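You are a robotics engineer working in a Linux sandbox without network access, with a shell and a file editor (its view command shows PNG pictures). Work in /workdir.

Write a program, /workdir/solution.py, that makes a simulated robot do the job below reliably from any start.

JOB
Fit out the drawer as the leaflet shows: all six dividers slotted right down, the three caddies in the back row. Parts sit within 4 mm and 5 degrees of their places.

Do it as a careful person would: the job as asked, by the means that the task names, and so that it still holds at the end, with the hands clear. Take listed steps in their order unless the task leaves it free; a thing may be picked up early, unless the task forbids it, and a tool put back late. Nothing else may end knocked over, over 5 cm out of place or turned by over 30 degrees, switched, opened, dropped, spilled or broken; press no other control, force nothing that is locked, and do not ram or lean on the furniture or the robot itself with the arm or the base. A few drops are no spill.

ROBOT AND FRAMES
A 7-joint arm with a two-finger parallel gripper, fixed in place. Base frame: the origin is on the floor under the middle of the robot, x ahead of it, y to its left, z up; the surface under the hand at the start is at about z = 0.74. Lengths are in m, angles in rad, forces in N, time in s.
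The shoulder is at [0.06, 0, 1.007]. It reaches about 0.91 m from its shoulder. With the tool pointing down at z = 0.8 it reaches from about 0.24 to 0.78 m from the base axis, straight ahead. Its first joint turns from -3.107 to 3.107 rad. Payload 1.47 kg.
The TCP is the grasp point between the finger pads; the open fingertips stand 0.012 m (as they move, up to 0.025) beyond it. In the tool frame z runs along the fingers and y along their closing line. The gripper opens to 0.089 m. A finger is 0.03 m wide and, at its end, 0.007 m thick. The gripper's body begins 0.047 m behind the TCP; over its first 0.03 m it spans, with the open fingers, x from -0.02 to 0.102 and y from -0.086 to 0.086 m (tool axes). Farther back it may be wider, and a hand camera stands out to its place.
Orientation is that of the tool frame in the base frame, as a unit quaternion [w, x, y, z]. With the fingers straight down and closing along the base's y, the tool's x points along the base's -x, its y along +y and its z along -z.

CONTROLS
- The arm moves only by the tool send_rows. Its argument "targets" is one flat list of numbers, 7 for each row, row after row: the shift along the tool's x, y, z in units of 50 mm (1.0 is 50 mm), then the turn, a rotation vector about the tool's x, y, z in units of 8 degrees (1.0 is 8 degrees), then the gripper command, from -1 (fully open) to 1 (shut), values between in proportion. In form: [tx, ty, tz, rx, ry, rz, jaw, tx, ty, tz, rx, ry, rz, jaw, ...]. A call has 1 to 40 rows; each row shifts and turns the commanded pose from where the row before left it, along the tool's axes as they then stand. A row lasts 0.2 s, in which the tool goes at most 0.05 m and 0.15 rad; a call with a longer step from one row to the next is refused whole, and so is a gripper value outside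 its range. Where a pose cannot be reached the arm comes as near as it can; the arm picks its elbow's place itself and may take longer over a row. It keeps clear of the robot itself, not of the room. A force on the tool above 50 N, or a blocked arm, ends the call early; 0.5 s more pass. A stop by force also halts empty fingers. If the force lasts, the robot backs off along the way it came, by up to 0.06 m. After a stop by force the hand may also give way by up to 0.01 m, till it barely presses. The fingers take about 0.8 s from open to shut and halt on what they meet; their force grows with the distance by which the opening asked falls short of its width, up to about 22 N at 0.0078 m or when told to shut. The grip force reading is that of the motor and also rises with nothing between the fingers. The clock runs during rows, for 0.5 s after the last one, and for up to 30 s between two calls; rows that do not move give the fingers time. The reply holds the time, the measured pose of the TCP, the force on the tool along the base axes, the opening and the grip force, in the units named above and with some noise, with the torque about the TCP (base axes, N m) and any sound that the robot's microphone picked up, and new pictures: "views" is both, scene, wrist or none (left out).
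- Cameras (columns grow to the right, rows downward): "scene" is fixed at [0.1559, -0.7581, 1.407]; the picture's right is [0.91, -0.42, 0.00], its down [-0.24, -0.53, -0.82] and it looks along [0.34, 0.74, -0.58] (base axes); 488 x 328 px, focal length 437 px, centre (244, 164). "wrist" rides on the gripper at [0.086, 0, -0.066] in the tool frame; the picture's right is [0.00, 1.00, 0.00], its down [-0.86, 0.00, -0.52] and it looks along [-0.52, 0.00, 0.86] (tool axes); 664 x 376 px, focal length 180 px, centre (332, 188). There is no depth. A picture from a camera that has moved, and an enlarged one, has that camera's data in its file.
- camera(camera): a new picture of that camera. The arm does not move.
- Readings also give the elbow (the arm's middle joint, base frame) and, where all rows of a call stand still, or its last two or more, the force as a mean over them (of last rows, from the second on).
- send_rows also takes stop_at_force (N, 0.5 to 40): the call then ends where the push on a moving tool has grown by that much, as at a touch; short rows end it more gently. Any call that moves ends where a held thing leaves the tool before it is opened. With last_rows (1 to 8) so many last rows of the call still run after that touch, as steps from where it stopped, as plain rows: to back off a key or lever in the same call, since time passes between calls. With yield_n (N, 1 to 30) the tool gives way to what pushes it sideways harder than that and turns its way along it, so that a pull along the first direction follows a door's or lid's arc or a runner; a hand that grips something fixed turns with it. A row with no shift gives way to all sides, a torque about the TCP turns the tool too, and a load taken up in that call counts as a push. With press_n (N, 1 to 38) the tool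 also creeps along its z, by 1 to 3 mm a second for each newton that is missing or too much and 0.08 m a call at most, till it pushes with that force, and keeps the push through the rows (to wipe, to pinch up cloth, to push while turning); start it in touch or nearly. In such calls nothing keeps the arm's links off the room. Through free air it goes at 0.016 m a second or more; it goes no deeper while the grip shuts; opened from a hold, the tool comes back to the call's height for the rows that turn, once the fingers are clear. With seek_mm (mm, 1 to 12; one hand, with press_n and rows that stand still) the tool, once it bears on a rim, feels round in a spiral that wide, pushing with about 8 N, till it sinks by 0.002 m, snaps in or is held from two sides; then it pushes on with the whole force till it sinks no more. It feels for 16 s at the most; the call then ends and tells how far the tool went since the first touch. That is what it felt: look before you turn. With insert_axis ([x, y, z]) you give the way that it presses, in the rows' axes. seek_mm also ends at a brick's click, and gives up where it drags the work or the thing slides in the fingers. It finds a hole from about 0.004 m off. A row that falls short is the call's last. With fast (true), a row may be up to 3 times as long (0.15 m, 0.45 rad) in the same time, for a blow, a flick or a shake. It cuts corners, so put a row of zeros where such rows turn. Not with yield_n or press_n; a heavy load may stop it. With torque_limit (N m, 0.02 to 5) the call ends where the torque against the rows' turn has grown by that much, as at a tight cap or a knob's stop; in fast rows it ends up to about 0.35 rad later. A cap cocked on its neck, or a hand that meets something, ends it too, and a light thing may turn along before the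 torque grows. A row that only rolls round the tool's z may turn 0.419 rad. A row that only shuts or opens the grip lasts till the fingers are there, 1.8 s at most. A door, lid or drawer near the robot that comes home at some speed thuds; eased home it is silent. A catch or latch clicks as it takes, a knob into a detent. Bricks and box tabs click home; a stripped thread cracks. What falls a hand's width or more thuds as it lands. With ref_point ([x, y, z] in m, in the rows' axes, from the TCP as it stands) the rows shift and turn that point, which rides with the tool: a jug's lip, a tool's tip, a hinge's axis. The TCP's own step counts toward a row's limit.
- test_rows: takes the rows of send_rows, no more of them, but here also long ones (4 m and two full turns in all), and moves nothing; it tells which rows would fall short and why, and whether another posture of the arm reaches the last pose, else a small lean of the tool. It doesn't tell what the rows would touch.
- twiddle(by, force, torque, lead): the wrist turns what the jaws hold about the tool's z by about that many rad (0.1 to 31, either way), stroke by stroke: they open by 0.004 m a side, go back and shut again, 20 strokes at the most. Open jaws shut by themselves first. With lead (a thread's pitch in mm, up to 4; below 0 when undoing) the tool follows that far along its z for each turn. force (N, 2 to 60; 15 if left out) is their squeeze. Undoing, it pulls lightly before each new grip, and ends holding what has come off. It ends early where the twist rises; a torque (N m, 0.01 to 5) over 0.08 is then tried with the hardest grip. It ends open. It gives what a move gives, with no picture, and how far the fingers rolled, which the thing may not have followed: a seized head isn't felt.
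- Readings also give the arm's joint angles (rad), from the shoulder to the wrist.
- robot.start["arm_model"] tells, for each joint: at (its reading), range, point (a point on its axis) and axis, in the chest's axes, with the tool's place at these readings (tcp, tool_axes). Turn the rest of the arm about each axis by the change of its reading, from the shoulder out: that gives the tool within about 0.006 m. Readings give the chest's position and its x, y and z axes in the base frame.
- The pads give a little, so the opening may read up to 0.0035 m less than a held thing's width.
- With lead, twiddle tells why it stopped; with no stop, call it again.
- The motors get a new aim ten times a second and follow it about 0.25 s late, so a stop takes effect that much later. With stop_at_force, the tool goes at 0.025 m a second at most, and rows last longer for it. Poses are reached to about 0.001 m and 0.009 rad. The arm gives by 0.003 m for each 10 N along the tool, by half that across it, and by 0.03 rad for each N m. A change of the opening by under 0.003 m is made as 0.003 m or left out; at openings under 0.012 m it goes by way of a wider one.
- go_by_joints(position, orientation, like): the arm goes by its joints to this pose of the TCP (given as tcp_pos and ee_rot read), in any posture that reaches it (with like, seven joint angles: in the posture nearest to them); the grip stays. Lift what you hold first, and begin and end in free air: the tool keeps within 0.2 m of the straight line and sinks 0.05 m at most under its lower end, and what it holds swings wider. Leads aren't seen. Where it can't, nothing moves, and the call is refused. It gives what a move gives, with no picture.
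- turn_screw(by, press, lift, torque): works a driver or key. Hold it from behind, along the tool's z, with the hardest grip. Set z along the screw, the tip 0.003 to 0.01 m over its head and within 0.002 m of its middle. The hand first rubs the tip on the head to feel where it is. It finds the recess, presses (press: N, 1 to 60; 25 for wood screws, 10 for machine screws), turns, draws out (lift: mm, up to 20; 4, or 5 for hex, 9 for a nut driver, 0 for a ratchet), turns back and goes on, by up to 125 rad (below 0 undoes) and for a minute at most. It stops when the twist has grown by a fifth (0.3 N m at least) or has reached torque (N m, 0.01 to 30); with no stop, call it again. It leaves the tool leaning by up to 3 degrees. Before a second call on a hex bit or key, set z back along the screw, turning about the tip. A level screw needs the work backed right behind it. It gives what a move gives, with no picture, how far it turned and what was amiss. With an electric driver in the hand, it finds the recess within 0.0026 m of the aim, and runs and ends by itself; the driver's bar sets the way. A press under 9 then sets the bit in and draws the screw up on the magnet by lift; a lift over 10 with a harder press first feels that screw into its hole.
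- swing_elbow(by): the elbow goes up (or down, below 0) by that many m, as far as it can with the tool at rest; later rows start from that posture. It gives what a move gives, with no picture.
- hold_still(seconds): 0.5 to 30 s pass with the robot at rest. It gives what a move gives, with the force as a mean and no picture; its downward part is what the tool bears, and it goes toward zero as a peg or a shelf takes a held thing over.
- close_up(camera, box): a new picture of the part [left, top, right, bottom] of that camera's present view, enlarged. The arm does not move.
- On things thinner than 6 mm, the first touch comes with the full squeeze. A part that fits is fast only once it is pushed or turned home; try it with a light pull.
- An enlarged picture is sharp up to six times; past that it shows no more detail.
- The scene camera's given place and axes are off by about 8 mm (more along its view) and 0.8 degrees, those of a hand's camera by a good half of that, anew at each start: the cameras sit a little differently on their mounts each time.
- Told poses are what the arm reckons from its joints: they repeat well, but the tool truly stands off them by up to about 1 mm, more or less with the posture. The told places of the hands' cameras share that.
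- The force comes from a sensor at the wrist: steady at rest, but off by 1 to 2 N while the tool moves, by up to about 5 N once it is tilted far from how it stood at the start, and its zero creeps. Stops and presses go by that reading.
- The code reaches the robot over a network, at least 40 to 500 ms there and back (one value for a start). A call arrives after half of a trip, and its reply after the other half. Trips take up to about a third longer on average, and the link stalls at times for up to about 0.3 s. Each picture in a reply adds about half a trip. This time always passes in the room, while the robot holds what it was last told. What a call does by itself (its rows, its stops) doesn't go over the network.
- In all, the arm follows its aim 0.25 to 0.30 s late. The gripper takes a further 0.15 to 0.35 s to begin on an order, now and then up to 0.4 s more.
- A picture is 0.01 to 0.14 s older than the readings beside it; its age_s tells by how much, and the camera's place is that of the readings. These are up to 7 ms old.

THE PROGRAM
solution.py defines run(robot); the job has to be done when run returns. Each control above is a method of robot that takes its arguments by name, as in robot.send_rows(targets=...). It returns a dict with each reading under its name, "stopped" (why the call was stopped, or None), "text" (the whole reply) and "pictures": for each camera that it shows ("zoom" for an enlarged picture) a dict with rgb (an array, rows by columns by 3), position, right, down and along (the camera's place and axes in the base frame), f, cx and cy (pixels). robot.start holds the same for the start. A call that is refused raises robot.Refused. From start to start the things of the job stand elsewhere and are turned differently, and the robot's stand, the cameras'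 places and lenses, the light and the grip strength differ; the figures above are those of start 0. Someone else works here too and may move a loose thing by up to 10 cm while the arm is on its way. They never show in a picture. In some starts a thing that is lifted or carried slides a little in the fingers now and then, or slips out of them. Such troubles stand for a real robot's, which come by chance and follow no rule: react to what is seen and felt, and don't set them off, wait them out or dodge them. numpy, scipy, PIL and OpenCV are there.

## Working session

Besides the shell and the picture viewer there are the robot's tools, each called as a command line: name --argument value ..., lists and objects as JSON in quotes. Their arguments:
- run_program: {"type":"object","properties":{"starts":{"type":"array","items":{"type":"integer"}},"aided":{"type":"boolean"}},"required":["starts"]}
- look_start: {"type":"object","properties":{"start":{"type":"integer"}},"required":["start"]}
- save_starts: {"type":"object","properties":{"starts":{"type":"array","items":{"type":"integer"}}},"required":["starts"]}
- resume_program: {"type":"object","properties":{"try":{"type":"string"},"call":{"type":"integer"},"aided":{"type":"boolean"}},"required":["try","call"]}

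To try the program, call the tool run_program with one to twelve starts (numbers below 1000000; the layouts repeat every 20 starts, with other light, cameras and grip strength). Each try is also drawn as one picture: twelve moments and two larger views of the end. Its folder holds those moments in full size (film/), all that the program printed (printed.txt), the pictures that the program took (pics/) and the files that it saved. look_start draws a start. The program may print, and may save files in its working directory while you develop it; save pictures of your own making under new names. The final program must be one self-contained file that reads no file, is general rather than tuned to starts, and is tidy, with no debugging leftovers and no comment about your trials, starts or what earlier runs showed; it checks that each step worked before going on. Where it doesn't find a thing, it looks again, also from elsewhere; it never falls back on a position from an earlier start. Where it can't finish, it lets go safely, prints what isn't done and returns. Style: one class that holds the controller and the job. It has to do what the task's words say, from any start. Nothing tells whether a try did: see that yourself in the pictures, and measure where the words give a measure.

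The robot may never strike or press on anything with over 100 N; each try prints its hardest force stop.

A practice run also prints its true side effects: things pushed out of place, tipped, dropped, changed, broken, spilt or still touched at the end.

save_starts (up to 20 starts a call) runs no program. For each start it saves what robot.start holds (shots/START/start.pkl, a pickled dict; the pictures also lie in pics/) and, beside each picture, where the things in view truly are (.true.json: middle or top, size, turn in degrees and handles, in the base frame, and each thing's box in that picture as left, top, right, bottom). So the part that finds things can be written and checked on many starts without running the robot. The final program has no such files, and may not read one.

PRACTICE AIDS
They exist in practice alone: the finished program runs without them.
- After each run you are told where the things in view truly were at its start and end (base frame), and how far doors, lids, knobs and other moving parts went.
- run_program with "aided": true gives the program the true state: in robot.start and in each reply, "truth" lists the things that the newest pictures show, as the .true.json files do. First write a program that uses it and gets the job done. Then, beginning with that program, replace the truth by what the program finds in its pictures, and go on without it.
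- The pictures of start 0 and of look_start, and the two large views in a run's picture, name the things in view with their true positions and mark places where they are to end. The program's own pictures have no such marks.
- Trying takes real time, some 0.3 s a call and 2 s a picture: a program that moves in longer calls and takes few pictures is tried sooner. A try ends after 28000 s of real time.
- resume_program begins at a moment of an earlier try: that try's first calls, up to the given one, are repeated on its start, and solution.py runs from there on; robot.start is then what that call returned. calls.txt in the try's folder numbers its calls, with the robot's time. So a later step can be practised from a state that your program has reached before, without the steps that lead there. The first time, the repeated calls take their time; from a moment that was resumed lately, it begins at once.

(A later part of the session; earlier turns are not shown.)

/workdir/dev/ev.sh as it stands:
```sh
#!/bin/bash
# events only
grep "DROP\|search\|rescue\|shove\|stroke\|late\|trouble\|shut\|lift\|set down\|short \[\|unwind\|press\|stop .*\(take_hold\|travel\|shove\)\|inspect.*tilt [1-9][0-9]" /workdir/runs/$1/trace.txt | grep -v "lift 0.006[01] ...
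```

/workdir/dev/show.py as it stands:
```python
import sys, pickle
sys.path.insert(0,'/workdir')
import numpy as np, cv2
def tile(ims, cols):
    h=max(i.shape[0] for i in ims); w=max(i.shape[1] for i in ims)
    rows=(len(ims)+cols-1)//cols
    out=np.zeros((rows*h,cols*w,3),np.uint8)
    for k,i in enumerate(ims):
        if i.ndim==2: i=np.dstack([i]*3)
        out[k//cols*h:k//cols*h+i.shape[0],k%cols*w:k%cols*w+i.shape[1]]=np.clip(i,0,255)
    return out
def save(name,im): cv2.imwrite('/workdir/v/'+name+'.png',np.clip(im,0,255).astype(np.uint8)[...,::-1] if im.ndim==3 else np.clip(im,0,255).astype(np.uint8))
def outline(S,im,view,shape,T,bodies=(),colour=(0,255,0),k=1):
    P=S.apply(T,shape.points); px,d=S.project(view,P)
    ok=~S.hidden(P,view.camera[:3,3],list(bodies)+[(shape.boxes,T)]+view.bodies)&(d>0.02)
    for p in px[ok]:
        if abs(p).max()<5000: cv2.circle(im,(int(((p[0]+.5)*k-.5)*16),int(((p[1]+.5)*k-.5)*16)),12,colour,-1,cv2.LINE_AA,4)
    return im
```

```bash
cd /workdir; sed -n 1,400p dev/lib.py
```

```text
"""Fits out a grooved drawer with six dividers and three caddies."""
from contextlib import contextmanager, suppress
from functools import lru_cache
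from itertools import chain, islice, permutations, product
from types import SimpleNamespace as Record

import cv2
import numpy as np
from scipy.spatial.transform import Rotation

MM = 0.001
DEG = np.pi / 180
TABLE_Z = 0.74
BOARD = 0.009
FLOOR, RIM, PANEL_TOP = 0.006, 0.066, 0.078
THICK, HEIGHT, SLOT, CUT = 0.006, 0.056, 0.0068, 0.0064
ROW, COLUMN = 0.058, 0.047
FINGERTIP = 0.0245
FULL_OPENING = 0.089
DIRECTIONS = 16
SAT = 15


# ---------------------------------------------------------------- poses

def pose(xyz=(0, 0, 0), turn=(0, 0, 0)):
    """4 x 4 pose from a position and a rotation vector."""
    T = np.eye(4)
    T[:3, :3] = Rotation.from_rotvec(turn).as_matrix()
    T[:3, 3] = xyz
    return T


def upright(xyz, yaw=0.0):
    return pose(xyz, (0, 0, yaw))


def twist(six):
    return pose(six[:3], six[3:6])


def untwist(T):
    return np.r_[T[:3, 3], Rotation.from_matrix(T[:3, :3]).as_rotvec()]


def inverse(T):
    return np.linalg.inv(T)


def apply(T, points):
    return points @ T[:3, :3].T + T[:3, 3]


def unit(vectors):
    return vectors / np.linalg.norm(vectors, axis=-1, keepdims=True)


def raised(T, height):
    return pose((0, 0, height)) @ T


def backed(tool, distance):
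    return tool @ pose((0, 0, -distance))


def yaw_of(T):
    return np.arctan2(T[1, 0], T[0, 0])


def wrap(angle):
    return (angle + np.pi) % (2 * np.pi) - np.pi


def hand_down(xyz, heading, lean=0.0):
    """Tool pose, fingers down, camera side towards heading and lifted by lean."""
    return upright(xyz, heading) @ pose(turn=(0, -lean, 0)) @ pose(turn=(np.pi, 0, 0))


def heading_of(tool):
    return np.arctan2(tool[0, 1], -tool[1, 1])


def resembles(a, b):
    """Whether two tool poses are much the same."""
    return np.linalg.norm((a - b)[:3, 3]) < 0.03 and a[:3, 2] @ b[:3, 2] > 0.9


HALF_TURN = upright((0, 0, 0), np.pi)


# ---------------------------------------------------------------- shapes

def span(half, step):
    return np.arange(-round(half / step), round(half / step) + 1) * step


def grids_in(limits, step, inset):
    """For each pair of limits, values about a step apart; inset keeps them off the limits."""
    return [np.linspace(low, high, 2 * int((high - low) / step) + 3)[inset::2] for low, high in limits]


def surface(box, step, inset=False):
    """Points on the faces of a box."""
    limits = np.reshape(box, (3, 2))
    grids = grids_in(limits, step, inset)
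    return np.array([point for k in range(3) for point in product(*grids[:k], limits[k], *grids[k + 1:])])


def loop(points):
    return [(points[i - 1], points[i]) for i in range(len(points))]


def rectangle(x0, x1, y0, y1, z):
    return loop([(x0, y0, z), (x1, y0, z), (x1, y1, z), (x0, y1, z)])


def plate_edges(outline):
    """The edges of a plate in the xz plane with that outline."""
    near, far = ([(x, side * THICK / 2, z) for x, z in outline] for side in (-1, 1))
    return loop(near) + loop(far) + list(zip(near, far))


def make_shape(name, edges, boxes, **facts):
    """A shape is its edges, cut into short pieces, and the boxes that make up its body."""
    edges = np.array([(a, b) for a, b in edges if np.linalg.norm(np.subtract(b, a)) > 4 * MM])
    points, directions, spans = [], [], []
    for a, b in edges:
        length = np.linalg.norm(b - a)
        count, usable = max(2, round(length / (4 * MM))), length - 1.6 * MM
        for k in range(count):
            points.append((a + b) / 2 + (b - a) / length * usable * ((k + 0.5) / count - 0.5))
            directions.append((b - a) / length)
            spans.append(usable / count)
    boxes = np.array(boxes, float).reshape(-1, 3, 2)
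    skin = np.concatenate([surface(box, 0.012, inset=True) for box in boxes])
    core = np.array([point for box in boxes for point in product(*grids_in(box, 0.012, inset=True))])
    return Record(name=name, edges=edges, points=np.array(points), directions=np.array(directions),
                  spans=np.array(spans), boxes=boxes, skin=skin, core=core, **facts)


def rim_edges(shape):
    return shape.edges[(np.abs(shape.edges[:, :, 2] - shape.rim) < 1e-6).all(1)]


def divider_shape(name, length, top_slots=(), foot_slots=(), cut_end=False):
    """A board along x, standing on z = 0; a cut end lies towards +x."""
    half, side, waist, gap = length / 2, THICK / 2, HEIGHT / 2, SLOT / 2
    foot_end = half - cut_end * CUT

    def slot(x, mouth, way):
        shoulder = mouth + way * 0.003
        return [(x - way * (gap + 0.0012), mouth), (x - way * gap, shoulder), (x - way * gap, waist),
                (x + way * gap, waist), (x + way * gap, shoulder), (x + way * (gap + 0.0012), mouth)]

    outline = [(-half, 0)] + [p for x in foot_slots for p in slot(x, 0, 1)] + [(foot_end, 0)]
    outline += [(foot_end, waist), (half, waist)] * cut_end + [(half, HEIGHT)]
    outline += [p for x in top_slots[::-1] for p in slot(x, HEIGHT, -1)] + [(-half, HEIGHT)]
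    boxes = []
    for slots, end, heights in ((foot_slots, foot_end, (0, waist + MM)), (top_slots, half, (waist, HEIGHT))):
        stops = [-half] + [x + s * gap for x in slots for s in (-1, 1)] + [end]
        boxes += [(x0, x1, -side, side, *heights) for x0, x1 in zip(stops[::2], stops[1::2])]
    whole = (-half, half, -side, side, 0, HEIGHT)
    return make_shape(name, plate_edges(outline), boxes, length=length, height=HEIGHT, rim=HEIGHT, cut_end=cut_end,
                      grip_depth=0.0115, pinches=((whole, 1), (whole, 2)))


def caddy_shape():
    """An open box along y with its handle across the middle, along x."""
    x, y, rim, wall, side = 0.0274, 0.0429, 0.0453, 0.0035, THICK / 2
    top, crown, shoulder, drop = 0.078, 0.014, 0.018, 0.004
    edges = rectangle(-x, x, -y, y, rim) + rectangle(wall - x, x - wall, wall - y, y - wall, rim)
    edges += rectangle(-x, x, -y, y, 0.0005) + [((a, b, 0), (a, b, rim)) for a in (-x, x) for b in (-y, y)]
    handle = [(x - wall, rim), (shoulder, top - drop), (crown, top)]
    edges += [edge for edge in plate_edges(handle + [(-a, z) for a, z in handle[::-1]]) if max(edge[0][2], edge[1][2]) > rim]
    boxes = [(-x, x, -y, wall - y, 0, rim), (-x, x, y - wall, y, 0, rim), (-x, wall - x, -y, y, 0, rim),
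             (x - wall, x, -y, y, 0, rim), (-x, x, -y, y, 0, 0.004), (-x, x, -side, side, 0, rim),
             (-shoulder, shoulder, -side, side, 0, top - drop), (-crown, crown, -side, side, 0, top)]
    body, grip = (-x, x, -y, y, 0, rim), (-shoulder, shoulder, -side, side, rim, top)
    return make_shape("caddy", edges, boxes, length=2 * x, height=top, rim=rim, cut_end=False, grip_depth=0.005,
                      pinches=((grip, 1), (body, 0), (body, 1)))


def drawer_shape():
    """The drawer, x from its front to its back, about the middle of its underside."""
    x, y, wall = 0.118, 0.138, 0.012
    edges = rectangle(-x - wall, x + wall, -y - wall, y + wall, RIM)
    for s in (-1, 1):
        for grooves, half, place in (((-COLUMN, COLUMN), y, lambda t, z: (s * x, t, z)),
                                     ((-ROW, 0, ROW) if s > 0 else (-ROW, ROW), x, lambda t, z: (t, s * y, z))):
            stops = [-half] + [g + k * SLOT / 2 for g in grooves for k in (-1, 1)] + [half]
            edges += [(place(a + MM, RIM), place(b - MM, RIM)) for a, b in zip(stops[::2], stops[1::2])]
            edges += [(place(t, FLOOR + 0.015), place(t, RIM - MM)) for t in stops[1:-1]]
    edges += rectangle(-0.1438, -0.1302, -0.1498, 0.1498, PANEL_TOP - 0.3 * MM)
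    boxes = [(-x - wall, -x, -y, y, 0, RIM), (x, x + wall, -y, y, 0, RIM),
             (-x - wall, x + wall, -y - wall, -y, 0, RIM), (-x - wall, x + wall, y, y + wall, 0, RIM),
             (-0.1438, -0.1302, -0.1498, 0.1498, 0, PANEL_TOP - 0.4 * MM), (-x, x, -y, y, 0, FLOOR)]
    return make_shape("drawer", edges, boxes, rim=RIM, cut_end=True)


def divided_drawer_shape(dividers):
    """The drawer as one shape with the dividers, pairs of a shape and its place."""
    edges, boxes = list(DRAWER.edges), list(DRAWER.boxes)
    for shape, place in dividers:
        edges += list(apply(place, rim_edges(shape)))
        boxes += [np.sort(apply(place, box.T).T) for box in shape.boxes]
    return make_shape("drawer", edges, boxes)


def holder_shape(divider):
    """The two pairs of blocks between which a divider stands on the board."""
    boxes = [(x - 0.008, x + 0.008, y - 0.004, y + 0.004, 0, 0.014)
             for x in (-0.31 * divider.length, 0.31 * divider.length) for y in (-0.0075, 0.0075)]
    return make_shape("holder", [edge for box in boxes for edge in rectangle(*box[:4], box[5])], boxes)


def hand_boxes(opening):
    """Boxes in the tool frame that hold whatever of the gripper its camera can see."""
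    gap = opening / 2
    boxes = [(-0.05, 0.045, -0.09, 0.09, -0.15, -0.044)]
    for s in (-1, 1):
        boxes += [(-0.017, 0.017, *sorted((s * (gap - MM), s * (gap + 0.012))), -0.05, 0.027),
                  (-0.021, 0.021, *sorted((s * (gap - MM), s * (gap + 0.05))), -0.05, -0.005)]
    return np.array(boxes).reshape(-1, 3, 2)


def fingertip(opening):
    """How far the fingertips stand beyond the TCP."""
    return np.interp(opening, (0.035, 0.05, 0.064, FULL_OPENING), (FINGERTIP, 0.0227, 0.0195, 0.012))


@lru_cache
def hand_points(opening):
    """Points all over the fingers, their links, the gripper's body, its camera and the wrist, in the tool frame."""
    gap, tip = opening / 2, fingertip(opening)
    boxes = [(-0.028, 0.028, -0.052, 0.052, -0.1, -0.047), (-0.038, 0.038, -0.052, 0.052, -0.19, -0.1),
             (-0.057, -0.03, -0.018, 0.018, -0.123, -0.081), (0.04, 0.08, -0.02, 0.02, -0.125, -0.085),
             (0.077, 0.113, -0.025, 0.025, -0.1, -0.064), (-0.05, 0.05, -0.05, 0.05, -0.29, -0.19)]
    points = [surface(box, 0.008 if box[4] > -0.15 else 0.03) for box in boxes]
    links = np.linspace((0.016, 0.045), (0.052 - 1.1 * opening ** 2, 0.062 + 0.22 * opening), 8)
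    finger = [surface(box, 0.005) for box in ((-0.015, 0.015, 0, 0.0065, -0.008, 0), (-0.015, 0.015, 0, 0.0135, -0.045, -0.008))]
    finger += [np.array([(x, y, -back - up) for x in (-0.007, 0, 0.007) for y, back in links for up in (0, 0.008)])]
    points += [(np.concatenate(finger) + (0, gap, tip)) * (1, side, 1) for side in (-1, 1)]
    return np.concatenate(points)


def pinches_on(box, axis):
    """Tool poses in which the pads get a fair hold on a box, squeezing it across that axis; with depth and area."""
    axes, size = np.eye(3), box[:, 1] - box[:, 0]
    tip = fingertip(size[axis])
    pad = np.array(list(product(np.linspace(-0.0125, 0.0125, 6), (0,), tip - np.arange(0.001, 0.037, 0.002))))
    for (normal, along), side, flip in product(permutations({0, 1, 2} - {axis}), (-1, 1), (-1, 1)):
        depths = (0.034, 0.022, 0.015) + (0.0045,) * int(size[normal] < 0.01)
        for shift, angle, depth in product(span(size[along] / 2, 0.018), span(60 * DEG, 15 * DEG), depths):
            y = flip * axes[axis]
            z = -side * np.cos(angle) * axes[normal] + np.sin(angle) * axes[along]
            grasp = np.eye(4)
            grasp[:3, :3] = np.c_[np.cross(y, z), y, z]
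            grasp[:3, 3] = box.mean(1) + shift * axes[along] + side * size * axes[normal] / 2 + (depth - tip) * z
            touch = apply(grasp, pad)
            area = ((touch > box[:, 0]) & (touch < box[:, 1])).all(1).sum() * 1e-5
            if area > min(3e-4, 0.019 * size[normal]):
                yield grasp, depth, area


@lru_cache
def holds_on(pinches):
    """All ways to take hold of a shape. The fingers may come at a thin board askew and scoop it up as they shut."""
    holds = []
    for box, axis in pinches:
        box = np.reshape(box, (3, 2))
        width = box[axis, 1] - box[axis, 0]
        scoops = [(angle, pose(turn=(angle, 0, 0))) for angle in span(45 * DEG * (width < 0.01), 15 * DEG)]
        for (grasp, depth, area), (angle, askew) in product(pinches_on(box, axis), scoops):
            approach = grasp @ askew
            approach[:3, 3] += (grasp[:3, 2] - approach[:3, 2]) * (fingertip(width) - depth / 2)
            opening = min(round(depth * np.tan(abs(angle)) + width / np.cos(angle) + 0.008, 3), FULL_OPENING)
            cost = 400 * abs(grasp[0, 3]) + 600 * (0.034 - depth) - 2e4 * area + 25 * (width > 0.08) + abs(angle) / DEG
            holds.append(Record(grasp=grasp, approach=approach, width=width, opening=opening, cost=cost))
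    return holds


DRAWER = drawer_shape()
LONG = divider_shape("long divider", 0.2428, top_slots=(-ROW, 0, ROW))
FULL = divider_shape("full-width divider", 0.2828, foot_slots=(-COLUMN, COLUMN))
MIDDLE = divider_shape("middle divider", 0.1914, foot_slots=(-0.0013,), cut_end=True)
SHORT = divider_shape("short divider", 0.0974, cut_end=True)
CADDY = caddy_shape()

# The leaflet's steps in their order: each part and its place in the drawer's frame.
STEPS = [
    (LONG, upright((0, COLUMN, FLOOR))),
    (LONG, upright((0, -COLUMN, FLOOR))),
    (FULL, upright((ROW, 0, FLOOR), -np.pi / 2)),
    (MIDDLE, upright((0, 0.0457, FLOOR), -np.pi / 2)),
    (SHORT, upright((-ROW, 0.0927, FLOOR), -np.pi / 2)),
    (SHORT, upright((-ROW, -0.0927, FLOOR), np.pi / 2)),
    (CADDY, upright((0.0895, 2 * COLUMN, FLOOR))),
    (CADDY, upright((0.0895, 0, FLOOR))),
    (CADDY, upright((0.0895, -2 * COLUMN, FLOOR))),
]
DIVIDED = divided_drawer_shape([(shape, place) for shape, place in STEPS if shape is not CADDY])


# ---------------------------------------------------------------- edges in pictures

def project(view, points):
    """Pixels and depths of points given in the base frame."""
    local = apply(inverse(view.camera), points)
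    depth = np.maximum(local[..., 2], 1e-4)
    return view.centre + view.focal * local[..., :2] / depth[..., None], depth


def hidden(points, eye, bodies):
    """Which points have one of the bodies, pairs of boxes and a pose, between them and the eye."""
    result = np.zeros(len(points), bool)
    for boxes, T in bodies:
        start = apply(inverse(T), points)[:, None]
        ray = apply(inverse(T), eye) - start
        ray[np.abs(ray) < 1e-9] = 1e-9
        a, b = (boxes[:, :, 0] + 0.2 * MM - start) / ray, (boxes[:, :, 1] - 0.2 * MM - start) / ray
        enter, leave = np.minimum(a, b).max(2), np.maximum(a, b).min(2)
        result |= ((leave > np.maximum(enter, 0)) & (enter < 1)).any(1)
    return result


def edge_profiles(view, shape, T, bodies, reach):
    """Contrast across each visible piece of the shape's edges, up to reach on either side."""
    points = apply(T, shape.points)
    pixels, depth = project(view, points)
    along = (project(view, points + shape.directions @ T[:3, :3].T * MM)[0] - pixels) / MM
    scale = view.focal / depth
    size = np.array(view.image.shape[1::-1])
    seen = (depth > 0.02) & (pixels > 4).all(1) & (pixels < size - 5).all(1)
    seen &= np.linalg.norm(along, axis=1) > 0.25 * scale
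    seen[seen] = ~hidden(points[seen], view.camera[:3, 3], bodies + [(shape.boxes, T)] + view.bodies)
    if not seen.any():
        return None
    pixels, along, scale = pixels[seen], along[seen], scale[seen]
    normals = along[:, ::-1] * (-1, 1) / np.linalg.norm(along, axis=1, keepdims=True)
    limit = np.maximum(reach * scale, 1.5)
    steps = int(2 * limit.max()) + 4
    offsets = np.arange(-steps, steps + 1) / 2
    colours = 0
    for k in np.linspace(-0.4, 0.4, 7):
        spots = (pixels + k * shape.spans[seen, None] * along)[:, None] + offsets[:, None] * normals[:, None]
        colours += cv2.remap(view.image, spots.astype(np.float32), None, cv2.INTER_LINEAR,
                             borderMode=cv2.BORDER_REPLICATE) / 7
    contrast = np.linalg.norm(colours[:, 2:] - colours[:, :-2], axis=2)
    return Record(view=view, index=np.flatnonzero(seen), pixels=pixels, normals=normals, scale=scale, limit=limit,
                  offsets=offsets[1:-1], contrast=contrast)


def pick_edges(found):
    """Adds to the profiles where each has its edge (pixels along the normal) and how much that counts."""
    c, rows = found.contrast, np.arange(len(found.contrast))
    peaks = c[:, 1:-1] * (c[:, 1:-1] >= c[:, 2:]) * (c[:, 1:-1] > c[:, :-2])
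    away = np.abs(found.offsets[1:-1]) / found.limit[:, None]
    peaks = peaks * (away <= 1)
    best = (peaks / (peaks + SAT) * (1 - 0.6 * away ** 2)).argmax(1) + 1
    before, at, after = c[rows, best - 1], c[rows, best], c[rows, best + 1]
    found.offset = found.offsets[best] + 0.25 * (before - after) / np.minimum(before - 2 * at + after, -1e-6)
    found.weight = np.where(peaks.max(1) > 2.5, at / (at + 8), 0)
    return found


def shift_across(found, shape, T):
    """How far the pieces move across their edges in the picture when the shape stands at T."""
    pixels = project(found.view, apply(T, shape.points[found.index]))[0]
    return ((pixels - found.pixels) * found.normals).sum(1)


def jacobian(function, count):
    base = function(np.zeros(count))
    return base, np.stack([(function(step) - base) / 1e-5 for step in np.eye(count) * 1e-5], 1)


def robust_solve(residuals, weights, state, spread, tolerance):
    """The step that best zeroes the residuals, outliers discounted, with state kept near zero by spread."""
    base, slopes = jacobian(residuals, len(state))
    step = np.zeros(len(state))
    for _ in range(8):
        w = weights / (1 + ((base + slopes @ step) / tolerance) ** 2)
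        normal = slopes.T @ (slopes * w[:, None]) + np.diag(1 / np.square(spread))
        step = -np.linalg.solve(normal, slopes.T @ (w * base) + state / np.square(spread))
    return step, np.sqrt(np.diag(np.linalg.inv(normal)))


def snap(views, shape, T, bodies, grids, pivot):
    """The pose with the most edge under its outline, among all steps {axis: values} about the pivot."""
    steps = np.zeros((int(np.prod([len(g) for g in grids.values()])), 6))
    steps[:, list(grids)] = np.stack(np.meshgrid(*grids.values()), -1).reshape(len(steps), -1)
    extent = np.abs(steps).max(0)
    reach = np.linalg.norm(extent[:3]) + extent[3:].max() * np.abs(shape.points).max()
    score = -200 * np.linalg.norm(steps[:, :3], axis=1)
    for view in views:
        found = edge_profiles(view, shape, T, bodies, reach)
        if found is None:
            continue
        slopes = jacobian(lambda v: shift_across(found, shape, T @ pivot @ twist(v) @ inverse(pivot)), 6)[1]
        strength = (found.contrast / (found.contrast + 15)).astype(np.float32)
```

```bash
cd /workdir; sed -n 400,792p dev/lib.py
```

```text
        strength = (found.contrast / (found.contrast + 15)).astype(np.float32)
        for profile, slope in zip(strength, slopes):
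            score += np.interp(steps @ slope, found.offsets, profile)
    return T @ pivot @ twist(steps[score.argmax()]) @ inverse(pivot)


def fit(views, shape, T, bodies, spread, reaches=(1.5 * MM, MM, 0.7 * MM), pivot=np.eye(4)):
    """Refines a pose on the edges near it. Spread is how far it may be off, along and about the pivot's axes."""
    state, error, support, count, founds = np.zeros(6), np.array(spread), 0.0, 0, []

    def moved(v):
        return T @ pivot @ twist(v) @ inverse(pivot)

    for reach in reaches:
        founds = [edge_profiles(view, shape, moved(state), bodies, reach) for view in views]
        founds = [pick_edges(found) for found in founds if found is not None]
        if not founds:
            break

        def residuals(step):
            return np.concatenate([shift_across(f, shape, moved(state + step)) - f.offset for f in founds])

        weights, scale = (np.concatenate([getattr(f, key) for f in founds]) for key in ("weight", "scale"))
        step, error = robust_solve(residuals, weights, state, spread, np.maximum(0.3 * reach * scale, 0.4))
        agrees = (weights > 0.3) & (np.abs(residuals(step)) < np.maximum(0.5 * MM * scale, 0.7))
        state, support, count = state + step, agrees.mean(), int(agrees.sum())
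    return Record(shape=shape, pose=moved(state), error=error, support=support, count=count, merit=count * support ** 2,
                  seen=np.concatenate([f.index for f in founds] + [[0]]))


# ---------------------------------------------------------------- finding things

def edge_map(view):
    """For each direction and pixel, how much it speaks for an edge (above 0) or against one (below 0)."""
    gx, gy = (cv2.Sobel(view.image, cv2.CV_32F, *order, scale=1 / 8) for order in ((1, 0), (0, 1)))
    xx, xy, yy = (cv2.GaussianBlur((a * b).sum(2), (0, 0), 0.7) for a, b in ((gx, gx), (gx, gy), (gy, gy)))
    across = np.arctan2(2 * xy, xx - yy) / 2
    size = np.sqrt((gx ** 2 + gy ** 2).sum(2))
    rows, columns = np.indices(size.shape, np.float32)
    sides = [cv2.remap(size, columns + s * np.cos(across), rows + s * np.sin(across), cv2.INTER_LINEAR) for s in (-1, 1)]
    strength = (size >= np.maximum(*sides)) * np.clip((size - 1.5) / (size + 2), 0, 1)
    layers = []
    for k in range(DIRECTIONS):
        match = np.clip(2 - np.abs(np.sin(across + np.pi / 2 - k * np.pi / DIRECTIONS)) / 0.17, 0, 1)
        layer = cv2.dilate((strength * match).astype(np.float32), np.ones((3, 3)))
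        layers.append(cv2.GaussianBlur(layer, (0, 0), 0.7) - cv2.blur(layer, (25, 25)) / 2 - 0.1)
    layers = np.array(layers)
    layers[:, [0, -1]] = layers[:, :, [0, -1]] = 0
    return layers


def explain(view, shape, T, bodies):
    """Takes the edges of a known thing out of the view's edge map."""
    points = apply(T, shape.points)
    reach = shape.directions @ T[:3, :3].T * shape.spans[:, None] * 0.6
    (starts, depth), (ends, _) = project(view, points - reach), project(view, points + reach)
    seen = (depth > 0.02) & ~hidden(points, view.camera[:3, 3], bodies + [(shape.boxes, T)])
    mask = np.zeros(view.image.shape[:2], np.uint8)
    cv2.polylines(mask, list(np.stack([starts, ends], 1)[seen].round().astype(np.int32)), False, 1, 4)
    view.edges[:, mask > 0] = np.minimum(view.edges[:, mask > 0], 0)


def edge_scores(views, shape, poses, stride=3):
    """How well the edge maps bear out the shape at each of many poses."""
    points, directions = shape.points[::stride].astype(np.float32), shape.directions[::stride].astype(np.float32)
    scores = np.zeros(len(poses))
    for view in views:
        corner = np.array(view.image.shape[1::-1]) - 1
        for first in range(0, len(poses), 1000):
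            M = (inverse(view.camera) @ poses[first:first + 1000]).astype(np.float32)
            local, way = M[:, :3, :3] @ points.T + M[:, :3, 3:], M[:, :3, :3] @ directions.T
            flat = local[:, :2] / np.maximum(local[:, 2:], 1e-3)
            way = way[:, :2] - flat * way[:, 2:]
            layer = np.rint(np.arctan2(way[:, 1], way[:, 0]) * (DIRECTIONS / np.pi)).astype(int) % DIRECTIONS
            column, row = (np.clip(flat[:, k] * view.focal + view.centre[k] + 0.5, 0, corner[k]).astype(int) for k in (0, 1))
            weight = np.minimum(np.hypot(way[:, 0], way[:, 1]), 1)
            scores[first:first + 1000] += (view.edges[layer, row, column] * weight) @ shape.spans[::stride]
    return scores


def edge_along(view, ends):
    """The edge map's mean along lines between pairs of pixels."""
    way = ends[:, 1] - ends[:, 0]
    layer = np.rint(np.arctan2(way[:, 1], way[:, 0]) * (DIRECTIONS / np.pi)).astype(int) % DIRECTIONS
    spots = ends[:, :1] + np.linspace(0.05, 0.95, 11)[:, None] * way[:, None] + 0.5
    spots = np.clip(spots, 0, np.array(view.image.shape[1::-1]) - 1).astype(int)
    return view.edges[layer[:, None], spots[..., 1], spots[..., 0]].mean(1)


def straight_edges(view):
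    """The view's unexplained straight edges, as pairs of rays in the base frame."""
    detector = cv2.createLineSegmentDetector(cv2.LSD_REFINE_STD, 1.0, 0.6, 1.0)
    channels = view.image.mean(2), 128 + view.image[..., 0] - view.image[..., 2]
    found = [detector.detect(np.clip(channel, 0, 255).astype(np.uint8))[0] for channel in channels]
    ends = np.concatenate([np.zeros((0, 2, 2))] + [f.reshape(-1, 2, 2) for f in found if f is not None])
    ends = ends[(edge_along(view, ends) > 0.1) & (np.linalg.norm(ends[:, 1] - ends[:, 0], axis=1) > 12)]
    return np.dstack([(ends - view.centre) / view.focal, np.ones((len(ends), 2))]) @ view.camera[:3, :3].T


def level_lines(view, z):
    """Where the view's straight edges lie if they are level at that height."""
    eye, rays = view.camera[:3, 3], view.rays[(view.rays[:, :, 2] < -0.1).all(1)]
    return eye + rays * (z - eye[2]) / rays[:, :, 2:]


def frames_along(lines):
    """For each line a frame at its start, with x along it and z as far up as can be."""
    x = lines[:, 1] - lines[:, 0]
    y = np.cross((1e-6, 0, 1), x)
    frames = np.tile(np.eye(4), (len(lines), 1, 1))
    for k, axis in enumerate((x, y, np.cross(x, y))):
        frames[:, :3, k] = axis / np.linalg.norm(axis, axis=1, keepdims=True)
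    frames[:, :3, 3] = lines[:, 0]
    return frames


def poses_on(lines, edges, rolls=(0,)):
    """All poses that lay one of a shape's edges on one of the lines, end to end."""
    lines, edges = (np.concatenate([pairs, pairs[:, ::-1]]) for pairs in (lines, edges))
    seen, whole = (np.linalg.norm(pairs[:, 1] - pairs[:, 0], axis=1) for pairs in (lines, edges))
    line, edge = np.nonzero((seen[:, None] < whole + 0.012) & (seen[:, None] > np.minimum(0.3 * whole, 0.04)))
    turns = np.array([pose(turn=(roll, 0, 0)) for roll in rolls])
    return (frames_along(lines)[line, None] @ turns @ inverse(frames_along(edges))[edge, None]).reshape(-1, 4, 4)


def apart(shape, A, B):
    """How far the shape's corners move between two poses."""
    corners = shape.edges[:, 0].T
    return np.linalg.norm((A - B)[..., :3, :3] @ corners + (A - B)[..., :3, 3:], axis=-2).max(-1)


def best_poses(views, shape, poses, count):
    """The best scored of the poses, no two alike."""
    poses, best = poses[np.argsort(-edge_scores(views, shape, poses))[:3000]], []
    while len(poses) and len(best) < count:
        best.append(poses[0])
        twins = [poses[0]] + [poses[0] @ HALF_TURN] * (not shape.cut_end)
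        poses = poses[np.min([apart(shape, poses, twin) for twin in twins], axis=0) > 0.005]
    return best


def prepare(views, known=()):
    """Gives the views their edge maps and straight edges, without those of the known things."""
    bodies = [(thing.shape.boxes, thing.pose) for thing in known]
    for view in views:
        view.edges = edge_map(view)
        for thing in known:
            explain(view, thing.shape, thing.pose, bodies)
        view.rays = straight_edges(view)


def spot_drawer(view):
    """The likeliest pose of the drawer in one picture from a camera whose place is known only roughly."""
    prepare([view])
    fits = []
    for error in (-0.008, 0, 0.008):
        lines = level_lines(view, TABLE_Z + BOARD + RIM + error)
        poses = poses_on(lines[(np.linalg.norm(lines[..., :2], axis=2) < 1).all(1)], rim_edges(DRAWER))
        for T in best_poses([view], DRAWER, poses, 3):
            fits += [fit([view], DRAWER, T @ turn, [], (0.02,) * 5 + (0.05,), (0.004, 0.003, 0.002, MM), pose((0, 0, RIM)))
                     for turn in (np.eye(4), HALF_TURN)]
    return max(fits, key=lambda found: found.merit, default=Record(support=0, count=0))


def solve_mount(views, sightings):
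    """The camera's offset from its told place and the drawer's pose that together explain all the views."""
    start = upright(sightings[0].pose[:3, 3], yaw_of(sightings[0].pose))
    corners = np.array([(x, y, RIM) for x in (-0.13, 0.13) for y in (-0.15, 0.15)])
    relative = [inverse(view.camera) @ sighting.pose for view, sighting in zip(views, sightings)]
    state, spread = np.zeros(12), np.array([0.01] * 3 + [0.02] * 3 + [0.05] * 3 + [0.002, 0.002, 0.1])

    def drawer_for(step):
        for view in views:
            view.camera = view.told @ twist((state + step)[:6])
        return start @ twist((state + step)[6:])

    def corner_gaps(step):
        expected = apply(drawer_for(step), corners)
        return np.ravel([apply(view.camera @ seen, corners) - expected for view, seen in zip(views, relative)]) / MM

    def edge_gaps(step):
        drawer = drawer_for(step)
        return np.concatenate([shift_across(found, DRAWER, drawer) - found.offset for found in founds])

    for _ in range(3):
        state = state + robust_solve(corner_gaps, 1.0, state, spread, 1.5)[0]
    for reach in (2 * MM, 1.5 * MM, MM):
        drawer = drawer_for(0)
        founds = [pick_edges(edge_profiles(view, DRAWER, drawer, [], reach)) for view in views]
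        state = state + robust_solve(edge_gaps, np.concatenate([f.weight for f in founds]), state, spread, 0.5)[0]
    return twist(state[:6]), drawer_for(0), np.mean(np.abs(edge_gaps(0)) < 0.8)


def bodies_of(things):
    return [(thing.shape.boxes, thing.pose) for thing in things]


def inside(points, bodies, margin=0.0):
    """Which points lie in one of the bodies, grown by the margin."""
    result = np.zeros(len(points), bool)
    for boxes, T in bodies:
        local, low, high = (points - T[:3, 3]) @ T[:3, :3], boxes[:, :, 0] - margin, boxes[:, :, 1] + margin
        near = ((local > low.min(0)) & (local < high.max(0))).all(1)
        result[near] |= ((local[near, None] > low) & (local[near, None] < high)).all(2).any(1)
    return result


def eased(points, T, bodies):
    """The pose near T at which a shape's points no longer sink into the bodies."""
    for _ in range(4):
        places, contacts = apply(T, points), [np.zeros((0, 7))]
        centre = places.mean(0)
        for boxes, frame in bodies:
            near = places[inside(places, [(boxes, frame)])]
            local = apply(inverse(frame), near)[:, None]
            depths = np.concatenate([boxes[:, :, 1] - local, local - boxes[:, :, 0]], 2)
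            depths = depths[np.arange(len(near)), depths.min(2).argmax(1), :5]
            normals = np.r_[frame[:3, :3].T, -frame[:3, :3].T][depths.argmin(1)]
            contacts.append(np.c_[normals, np.cross(near - centre, normals), depths.min(1)])
        slopes, depths = np.hsplit(np.concatenate(contacts), [6])
        inertia = np.diag(np.r_[1, 1, 1, [points.var(0).sum()] * 3])
        step = np.linalg.solve(slopes.T @ slopes + 0.3 * inertia, slopes.T @ depths[:, 0])
        T = pose(centre) @ twist(step) @ pose(-centre) @ T
    return T


def heights(shape, T):
    return apply(T, shape.edges[:, 0])[:, 2]


def tilt_of(T):
    """The angle between the frame's z and straight up."""
    return np.arccos(np.clip(T[2, 2], -1, 1))


def middle_of(part):
    return apply(part.pose, np.array((0, 0, part.shape.height / 2)))


def refine(views, shape, T, known, spread, turns, doubt=1.0):
    """Pulls a rough pose on to the edges, trying each of the turns; doubt counts against all but the first."""
    centre, bodies = pose((0, 0, shape.height / 2)), bodies_of(known)
    T = fit(views, shape, T, bodies, spread, (3 * MM, 2 * MM), centre).pose
    fits = [fit(views, shape, T @ turn, bodies, spread, (1.5 * MM, MM), centre) for turn in turns]
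    return max(fits, key=lambda found: found.merit * (1 if found is fits[0] else doubt))


def overlaps(part, things):
    """Whether the part would have to share its room with one of the things."""
    return inside(apply(part.pose, part.shape.core), bodies_of(things)).mean() > 0.12


def is_near(part, things):
    """Whether there may be too little room for the hand between the part and one of the things."""
    return inside(apply(part.pose, part.shape.skin), bodies_of(things), 0.06).any()


def rests_on(part, things):
    """Whether the part touches one of the things or is low enough to lie on the table or on a cloth."""
    low = heights(part.shape, part.pose).min() < TABLE_Z + 0.04
    return low or inside(apply(part.pose, np.r_[part.shape.points, part.shape.skin]), bodies_of(things), 5 * MM).any()


def find_standing(views, spot, wanted, known, level):
    """Those of the wanted shapes that stand on that level near the spot, the surest first."""
    wanted, found = [shape.name for shape in wanted], []
    while True:
        prepare(views, known + found)
        fits, before = [], len(found)
        for shape in (shape for shape in SHAPES if shape.name in wanted):
            poses = poses_on(np.concatenate([level_lines(view, level + shape.rim) for view in views]), rim_edges(shape))
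            poses = poses[np.linalg.norm(poses[:, :2, 3] - spot[:2], axis=1) < SEARCH_RADIUS]
            fits += [refine(views, shape, T, known + found, STANDING, flips(shape)[:1 + shape.cut_end])
                     for T in best_poses(views, shape, poses, 5)]
        for part in sorted(fits, key=lambda part: -part.merit):
            if part.shape.name in wanted and not overlaps(part, known + found):
                part = fit(views, part.shape, part.pose, bodies_of(known + found), STANDING, (MM,))
                if part.support > 0.55 and part.count > 0.5 * len(part.shape.points):
                    wanted.remove(part.shape.name)
                    found.append(part)
        if len(found) == before or not wanted:
            return found


def space_lines(views, spot, longest):
    """The views' straight edges near the spot, each at the depth on which the other views agree best."""
    lines, worths = [], []
    for view in views:
        eye, others = view.camera[:3, 3], [other for other in views if other is not view]
        normals = np.concatenate([unit(np.cross(other.rays[:, 0], other.rays[:, 1])) for other in others])
        eyes = np.concatenate([np.tile(other.camera[:3, 3], (len(other.rays), 1)) for other in others])
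        a, b = np.nonzero(np.abs(unit(np.cross(view.rays[:, 0], view.rays[:, 1])) @ normals.T) < np.cos(6 * DEG))
        depths = ((eyes - eye) * normals).sum(1)[b, None] / ((view.rays[a] * normals[b, None]).sum(2) + 1e-12)
        ends = eye + view.rays[a] * depths[..., None]
        length = np.linalg.norm(ends[:, 1] - ends[:, 0], axis=1)
        likely = (np.abs(ends[..., 2] - TABLE_Z - 0.08) < 0.09).all(1) & (length > 0.02) & (length < longest + 0.01)
        likely &= np.linalg.norm(ends.mean(1)[:, :2] - spot[:2], axis=1) < SEARCH_RADIUS + longest / 4
        a, ends, length = a[likely], ends[likely], length[likely]
        scores = np.array([edge_along(other, project(other, ends)[0]) for other in others])
        score = scores.max(0) + scores.mean(0)
        order = np.argsort(-score)
        best = order[np.unique(a[order], return_index=True)[1]]
        lines.append(ends[best])
        worths.append(score[best] * np.sqrt(length[best]))
    return np.concatenate(lines)[np.argsort(-np.concatenate(worths))[:150]]


def tints(views, shape, T, bodies):
    """The colour, brightness aside, at each visible spot of the shape's faces."""
    points, found = apply(T, shape.skin), [np.zeros((0, 2))]
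    for view in views:
        pixels = np.rint(project(view, points)[0]).astype(int)
        seen = ((pixels >= 0) & (pixels < view.image.shape[1::-1])).all(1)
        seen &= ~hidden(points, view.camera[:3, 3], bodies + [(shape.boxes, T)] + view.bodies)
        found.append(np.diff(np.log(view.image[pixels[seen, 1], pixels[seen, 0]] + 10)))
    return np.concatenate(found)


def find_fallen(views, spot, part, known):
    """Poses in which the part may lie, in any way, near the spot."""
    shape, bodies = part.shape, bodies_of(known)
    prepare(views, known)
    lengths = np.linalg.norm(shape.edges[:, 1] - shape.edges[:, 0], axis=1)
    poses = poses_on(space_lines(views, spot, lengths.max()), shape.edges[lengths > 0.04], np.arange(0, 360, 15) * DEG)
    poses = poses[(poses[:, 2, :3] @ shape.edges[:, 0].T).min(1) + poses[:, 2, 3] > TABLE_Z - 0.008]
    slides = np.array([pose((x, 0, 0)) for x in span(0.12 * shape.length, MM)])

    def alike(T):
        differences = np.linalg.norm(tints(views, shape, T, bodies) - part.tint, axis=1)
        return (differences < 0.17).sum() / (len(differences) + 5) > 0.42

    fits = []
    for T in [T for T in best_poses(views, shape, poses, 150) if alike(T)][:14]:
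        T = fit(views, shape, T, bodies, ANY, (3 * MM, 2 * MM), pose((0, 0, shape.height / 2))).pose
        options = np.concatenate([T @ turn @ slides for turn in flips(shape)])
        fits.append(refine(views, shape, options[edge_scores(views, shape, options, 1).argmax()], known, ANY, flips(shape)))
    for f in fits: f.novel = edge_scores(views, shape, f.pose[None], 1)[0]; f.ok = alike(f.pose) and not overlaps(f, known) and rests_on(f, known) #dbg
    TRY[:] = fits #dbg
    return [f for f in fits if f.support > 0.66 and alike(f.pose) and not overlaps(f, known) and rests_on(f, known)]


def novelty(views, found):
    """How well a fit explains edges that the known things don't."""
    return found.support * edge_scores(views, found.shape, found.pose[None], 1)[0]


def flips(shape):
    """The turns after which a shape looks much the same."""
    centre = pose((0, 0, shape.height / 2))
    turns = [np.eye(4)] + [HALF_TURN] * shape.cut_end
    return turns + [centre @ pose(turn=(np.pi, 0, 0)) @ inverse(centre) @ turn for turn in turns if shape is not CADDY]


ANY = (0.01, 0.01, 0.01, 0.2, 0.2, 0.2)


def between_pads(T):
    """The pose in the tool frame that shut fingers give to a plate near T."""
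    T = pose(turn=np.cross(T[:3, 1], (0, np.sign(T[1, 1]), 0))) @ T
    return pose((0, -T[1, 3], 0)) @ T


def pads_in(held):
    return pose(apply(inverse(held), np.array((0, 0, 0.006))))


def settle_in_hand(view, shape, held):
    """Corrects the pose of a part that has just been gripped by what the camera sees of it."""
    grids = {0: span(0.002 * (shape is not FULL), 0.5 * MM), 1: span(MM, 0.2 * MM)}
    guess = snap([view], shape, view.tool @ held, [], grids, pads_in(held))
    spread = (MM, 0.5 * MM, 0.3 * MM, 0.001, 0.001, 0.003)
    return inverse(view.tool) @ fit([view], shape, guess, [], spread, CLOSE, pads_in(held)).pose


def see_in_hand(view, shape, held):
    """The best fit, in the tool frame, of a part that may have slid between the pads."""
    seen = fit([view], shape, view.tool @ held, [], (MM, 0.1 * MM, 3 * MM, 0.001, 0.02, 0.001), CLOSE, pads_in(held))
    seen.pose = inverse(view.tool) @ seen.pose
    return seen


CLOSE = (0.6 * MM, 0.4 * MM, 0.3 * MM)
TRY = []
SHAPES = [LONG, FULL, MIDDLE, SHORT, CADDY]
SEARCH_RADIUS = 0.17
BACK = 0.045
STILL = (0.0005, 0.0005, 0.0005, 0.002, 0.002, 0.002)
SLIDING = (0.01, 0.01, 0.003, 0.002, 0.002, 0.05)
FREE = (0.01, 0.01, 0.005, 0.03, 0.02, 0.05)
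NUDGED = (0.003, 0.003, 0.003, 0.03, 0.03, 0.03)
STANDING = (0.01, 0.01, 0.001, 0.002, 0.002, 0.05)
```

```bash
cd /workdir; cat dev/tap.py dev/drop4.py dev/pics.py dev/state.py; ls runs/046_start1 | head -20; bash dev/ev.sh 046_start1; tail -5 runs/046_start1/trace.txt
```

```text
# ---- development wrapper
import inspect, pickle, sys, time, traceback
np.set_printoptions(precision=2, suppress=True, linewidth=200)
TRACE = open('trace.txt', 'w')


def trace(*a):
    print(*a, file=TRACE, flush=True)
    if str(a[0]).startswith(('! end', '! CRASH')): print(*a)


class Tap:
    def __init__(s, robot):
        s.robot, s.start, s.Refused, s.log, s.job, s.calls = robot, robot.start, robot.Refused, [], None, 0
        s.truth = None

    def __getattr__(s, name):
        def call(**k):
            r = getattr(s.robot, name)(**k)
            s.calls += 1
            if r.get('pictures'): s.truth = r.get('truth')
            j = s.job
            tag = '/'.join([f.function for f in inspect.stack(0)[1:8] if f.function not in ('call', 'run', '<module>', 'look', '<listcomp>', '<genexpr>')][::-1])
            if r.get('stopped') or 'heard' in r['text']:
                trace('   stop', s.calls, r.get('time'), tag, r.get('stopped', '') and r['stopped'][:60], [l for l in r['text'].split('\n') if 'heard' in l])
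            for cam, p in (r.get('pictures') or {}).items():
                extra = getattr(j, 'state', lambda: {})()
                e = dict(p, tag=tag, cam=cam, call=s.calls, time=r.get('time'), opening=j.reply['opening'], mount=j.mount, drawer=getattr(j, 'drawer', None), truth=r.get('truth'), **extra)
                e['jpg'] = cv2.imencode('.png', e.pop('rgb'))[1]
                s.log.append(e)
            return r
        return call


def MAIN(job):
    job.run()


def run(robot):
    tap = Tap(robot)
    tap.job = Job(tap)
    t0 = time.process_time()
    try:
        MAIN(tap.job)
    except Exception:
        trace('! CRASH', traceback.format_exc()[-900:])
    finally:
        pickle.dump(tap.log, open('log.pkl', 'wb'))
        trace('! end: calls', tap.calls, 'pics', len(tap.log), 'time', tap.job.reply.get('time'), 'cpu', int(time.process_time() - t0))


def MAIN(job):
    """Practice only: lets go of parts on purpose, several times each, to exercise the recovery."""
    global ATTEMPTS
    ATTEMPTS = 70
    rng = np.random.default_rng(int(job.robot.start['pictures']['scene']['rgb'].sum()) + SEED)
    plain, count, inspect0, since = job.insert, {}, job.inspect, [0]

    def counted(part):
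        since[0] += 1
        if since[0] > 30: raise LookupError('too many attempts')
        return inspect0(part)
    job.inspect = counted

    def insert(goal):
        part = job.held.part
        k = count[id(part)] = count.get(id(part), 0) + 1
        since[0] = 0
        if k > DROPS[part.shape.name[:4]]:
            return plain(goal)
        part.tried.clear()
        end = job.drawer @ goal @ pose((0, 0, CARRY - FLOOR)) @ inverse(job.held.pose)
        if k > 1:
            backs = [raised(part.stand @ t @ inverse(job.held.pose), CARRY) for t in (np.eye(4), HALF_TURN)]
            job.travel(min(backs, key=lambda T: abs(job.wrist_angle(T)) + 100 * max(job.stretch(T) - REACH, 0)))
        poses = job.path([job.aim, end])
        u = rng.random()
        n = 0 if u < 0.15 else min(int(rng.integers(1, 4)), len(poses) - 1) if u < 0.9 else int(rng.integers(0, len(poses)))
        poses = (poses + [end, end])[:n + 3]
        jaw = float(1 - 2 * 0.012 / FULL_OPENING)
        rows = [np.r_[untwist(inverse(a) @ b) / ([0.05] * 3 + [8 * DEG] * 3), jaw if i >= n - 1 else 1.0] for i, (a, b) in enumerate(zip(poses, poses[1:]))]
        job.take(job.robot.send_rows(targets=np.ravel(rows).tolist(), views="none")); job.aim = job.tool.copy()
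        job.grip(0)
        trace(' DROP', part.shape.name[:6], job.robot.calls)
        raise RuntimeError('dropped')
    job.insert = insert
    job.run()


DROPS = dict(long=1, full=1, midd=2, shor=3, cadd=1)
SEED = 1
"""pics.py run sel... : tile pictures by index (negative from end) or by call range a:b"""
from data import *
ims=[]
for arg in sys.argv[1:]:
    if not (arg[0].isdigit() and '_' in arg):
        if ':' in arg:
            a,b=map(int,arg.split(':')); es=[e for e in L if a<=e['call']<=b]
        else: es=[L[int(arg)]]
        for e in es:
            im=cv2.imdecode(e['jpg'],1).copy(); cv2.putText(im,'%s c%d %s'%(run[-7:],e['call'],e['tag'][-28:]),(4,14),0,0.45,(255,255,0),1); ims.append(im)
    else:
        run=arg; L=pickle.load(open(f'/workdir/runs/{arg}/log.pkl','rb'))
save('a',tile(ims,3 if len(ims)!=4 else 2))
"""state.py: job state from a log; used offline and to build a resuming solution (state.py RUN [call])"""
import sys, pickle, re, base64, numpy as np, os, subprocess
def state(run, call=10**9):
    L=[e for e in pickle.load(open(f'/workdir/runs/{run}/log.pkl','rb')) if e['call']<=call and e.get('drawer') is not None]
    e=L[-1]; n=len(e['parts'])
    first=lambda k:next((x['parts'][k][1] for x in L if x['parts'][k][1] is not None),None)
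    last=lambda k:next((x['parts'][k][1] for x in L[::-1] if x['parts'][k][1] is not None),None)
    tints={}
    for l in open(f'/workdir/runs/{run}/trace.txt'):
        m=re.match(r'found (.*?) \[.*\[(.*)\]',l)
        if m: tints[m[1]]=[float(v) for v in m[2].split()]
    s=dict(mount=e['mount'].tolist(),drawer=e['drawer'].tolist(),board=L[0]['drawer'].tolist(),call=e['call'],tool=e['tool'].tolist(),
      parts=[dict(name=e['parts'][k][0],lost=e['parts'][k][1] is None,pose=last(k).tolist(),stand=first(k).tolist(),tint=tints.get(e['parts'][k][0],[-.28,-.28])) for k in range(n)])
    st=pickle.load(open(f'/workdir/shots/0/start.pkl','rb'))
    s['focal']=next((x['f'] for x in L if x['cam']=='wrist'),180)
    return s
RESTORE='''

def restore(j, s):
    j.mount, j.drawer, j.board = (np.array(s[k]) for k in ('mount', 'drawer', 'board'))
    j.shoulder, j.focal, j.held, j.holders, j.parts = np.array([0.06, 0, 1.007]), s['focal'], None, [], []
    for (shape, _), p in zip(STEPS, s['parts']):
        part = Record(shape=shape, pose=np.array(p['pose']), lost=p['lost'], stand=np.array(p['stand']), place=None, done=False, tint=np.array(p['tint']), tried=[], presses=0)
        j.parts.append(part)
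        if shape is not CADDY: j.holders.append(Record(shape=holder_shape(shape), pose=part.stand))
    todo = []
    for shape, place in STEPS:
        for part in j.parts:
            if part.shape is shape and not part.done and not todo and np.linalg.norm(part.pose[:3, 3] - (j.drawer @ place)[:3, 3]) < 0.005:
                part.done, part.place = True, place
                break
        else: todo.append((shape, place))
    return todo
'''
if __name__=='__main__':
    s=state(sys.argv[1],*map(int,sys.argv[2:3])); n=int(sys.argv[3]) if len(sys.argv)>3 else 1
    open('/tmp/resume.py','w').write(RESTORE+f'''
STATE={s!r}
def _init(self, robot):
    self.robot = robot; self.take(robot.hold_still(seconds=0.5)); self.aim = self.tool.copy(); self.jaw = float(1 - 2 * OPEN / FULL_OPENING)
    self.fell_short = False; self.todo = restore(self, STATE)
Job.__init__ = _init
def MAIN(job):
    try:
        for shape, place in job.todo[:{n}]: job.do_step(shape, place)
        print('STEP DONE')
    except LookupError as e: print('Stopped', e)
''')
    subprocess.run(['/workdir/dev/build.sh','/tmp/resume.py']); print('resume at call',s['call'])
calls.txt
film
film.png
log.pkl
pics
printed.txt
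solution.py
trace.txt
 DROP long d 39
 search []
 search []
 search []
 search []
 search ['0.76 86 0.35', '0.87 109 0.29']
 inspect 0.41 189 at [291.78 -50.6 -3.57] tilt 34
 search []
 search []
    drawer [ 0.1  -0.1  -0.06 -0.7  -0.63  0.15] 0.85 491 [0.13 0.17 0.29]
  search []
    drawer [ 0.06 -0.33  0.21 -0.15 -0.86 -0.9 ] 0.90 310 [0.23 0.32 0.42]
  search []
! end: calls 87 pics 39 time 241.7 cpu 117
```

```bash
cd /workdir; cat dev/t17.py | head -60; echo ------; cat dev/t18.py | head -60; echo -----; cat dev/t16.py | head -40; cat dev/data.py | head -80
```

```text
from data import *
BY={s.name:s for s in S.SHAPES}
run=sys.argv[1]; L=pickle.load(open(f'/workdir/runs/{run}/log.pkl','rb'))
ims=[]
for i in map(int,sys.argv[2:]):
    e=L[i]; e['rgb']=cv2.imdecode(e['jpg'],1); v=view(e)
    im=cv2.resize(e['rgb'],None,fx=1.5,fy=1.5,interpolation=cv2.INTER_CUBIC)
    raw=im.copy()
    outline(S,im,v,S.DRAWER,L[i+2]['drawer'],k=1.5)
    ims+= [raw,im]
save('a',tile(ims,2))
------
from data import *
BY={s.name:s for s in S.SHAPES}
MM=S.MM
def fd(views,D,bodies,z=0,spread=S.SLIDING,reaches=(1.5*MM,MM,0.7*MM)):
    g=S.snap(views,S.DRAWER,D,bodies,{0:S.span(0.006,MM),1:S.span(0.006,MM),2:S.span(z,MM)},np.eye(4))
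    return S.fit(views,S.DRAWER,g,bodies,spread,reaches)
for run in sys.argv[1:]:
    L=load(run); print(run); n=0
    for i,e in enumerate(L):
        if e['tag'].endswith('insert') and e['held'] and i<165:
            views=[view(e),view(L[i-1])]
            held=(BY[e['held'][0]].boxes,e['tool']@e['held'][1])
            parts=[(BY[n].boxes,p) for n,p in e['parts'] if p is not None and abs((S.inverse(e['drawer'])@p)[1,3])<0.12]
            D=e['drawer']; D0=L[20]['drawer']
            b=fd(views,D,parts+[held]); c=fd(views,D,parts+[held],0.003); d=fd(views,D,parts+[held],0.003,(0.01,0.01,0.003,0.005,0.005,0.05))
            f=lambda r:'%5.1f %5.1f %5.1f %4.1f %4.1f %5.1f s%.2f'%(*(S.untwist(S.inverse(D0)@r.pose)*1000),r.support)
            print(i,e['held'][0][:5],f(b),'|',f(c),'|',f(d))
-----
from data import *
from scipy.optimize import least_squares
for run in sorted(glob.glob('/workdir/runs/023_*')):
    L=pickle.load(open(run+'/log.pkl','rb'))
    es=[e for e in L if 'find_drawer' in e['tag']]; e0=[e for e in L if 'survey' in e['tag']][0]
    for e in es: e['rgb']=cv2.imdecode(e['jpg'],1)
    V=[view(e,e0['mount']) for e in es]; D=e0['drawer']
    # per-view free drawer pose
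    out=[]; F=[]
    for v in V:
        f=S.fit([v],S.DRAWER,D,[],(0.01,)*3+(0.05,)*3,(0.002,0.001,0.001),S.pose((0,0,0.066)))
        out.append((S.apply(S.inverse(D)@f.pose,np.array((0,0,0.066)))-(0,0,0.066))*1000)
        F.append(S.pick_edges(S.edge_profiles(v,S.DRAWER,f.pose,[],0.001))); F[-1].T=f.pose
    def res(p):
        r=[]
        for k,f in enumerate(F):
            px=S.project(f.view,S.apply(f.T@S.twist(p[4+6*k:10+6*k]),S.DRAWER.points[f.index]))[0]
            u=(px-f.view.centre)/f.view.focal
            px=f.view.centre+f.view.focal*u*(1+p[0]+p[1]*(u**2).sum(1,keepdims=True))+p[2:4]
            r.append((((px-f.pixels)*f.normals).sum(1)-f.offset)*np.sqrt(f.weight))
        return np.concatenate(r)
    s=least_squares(res,np.zeros(4+6*len(F)),loss='cauchy',f_scale=0.3,x_scale='jac')
    print(run[-2:],'f %.0f'%V[0].focal,'df %.4f k1 %.4f c %.2f %.2f'%tuple(s.x[:4]),' '.join(str(np.round(o,1)) for o in out))
import sys; sys.path.insert(0,'/workdir/dev')
import pickle, json, glob, time, numpy as np, cv2
import lib as S
from show import *
np.set_printoptions(precision=2,suppress=True,linewidth=170)
CAMERA_IN_TOOL = S.pose((0.0863, 0, -0.066)) @ S.pose(turn=(0, -0.5439, 0)) @ S.pose(turn=(0, 0, np.pi / 2))
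def view(e,mount=None,hand=True,opening=None):
    told=np.eye(4); told[:3,:3]=S.Rotation.from_matrix(np.array([e[k] for k in ('right','down','along')]).T).as_matrix(); told[:3,3]=e['position']
    if mount is None: mount=e.get('mount',np.eye(4))
    tool=told@S.inverse(CAMERA_IN_TOOL)
    return S.Record(rgb=e['rgb'],image=cv2.GaussianBlur(e['rgb'].astype('f4'),(0,0),0.7),told=told,tool=tool,camera=told@mount,focal=e['f'],centre=np.array([e['cx'],e['cy']])-.5,
        bodies=[(S.hand_boxes(e.get('opening',opening)),tool)] if hand else [])
def true_drawer(truth):
    T={t['name']:t for t in truth}
    if 'grooved drawer' in T:
        f=T['grooved drawer']; return S.upright((*f['centre'][:2],0.749),f['yaw']*S.DEG+np.pi/2)@S.pose((0.0175,0,0))
    f=T['full-width divider']; return S.upright((*f['centre'][:2],0.749),f['yaw']*S.DEG)@S.pose((0.012,-0.187,0))
def load(f):
    L=pickle.load(open(f if f.endswith('pkl') else f'/workdir/runs/{f}/log.pkl','rb'))
    for e in L:
        if 'jpg' in e: e['rgb']=cv2.imdecode(e['jpg'],1)
    return L
SH={'long divider':S.LONG,'full-width divider':S.FULL,'middle divider':S.MIDDLE,'short divider':S.SHORT,'oak caddy':S.CADDY}
def true_parts(truth):
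    return [(SH[t['name']],S.upright((*t['centre'][:2],0.749),t['yaw']*S.DEG+(t['name']=='oak caddy')*np.pi/2)) for t in truth if t['name'] in SH]
```

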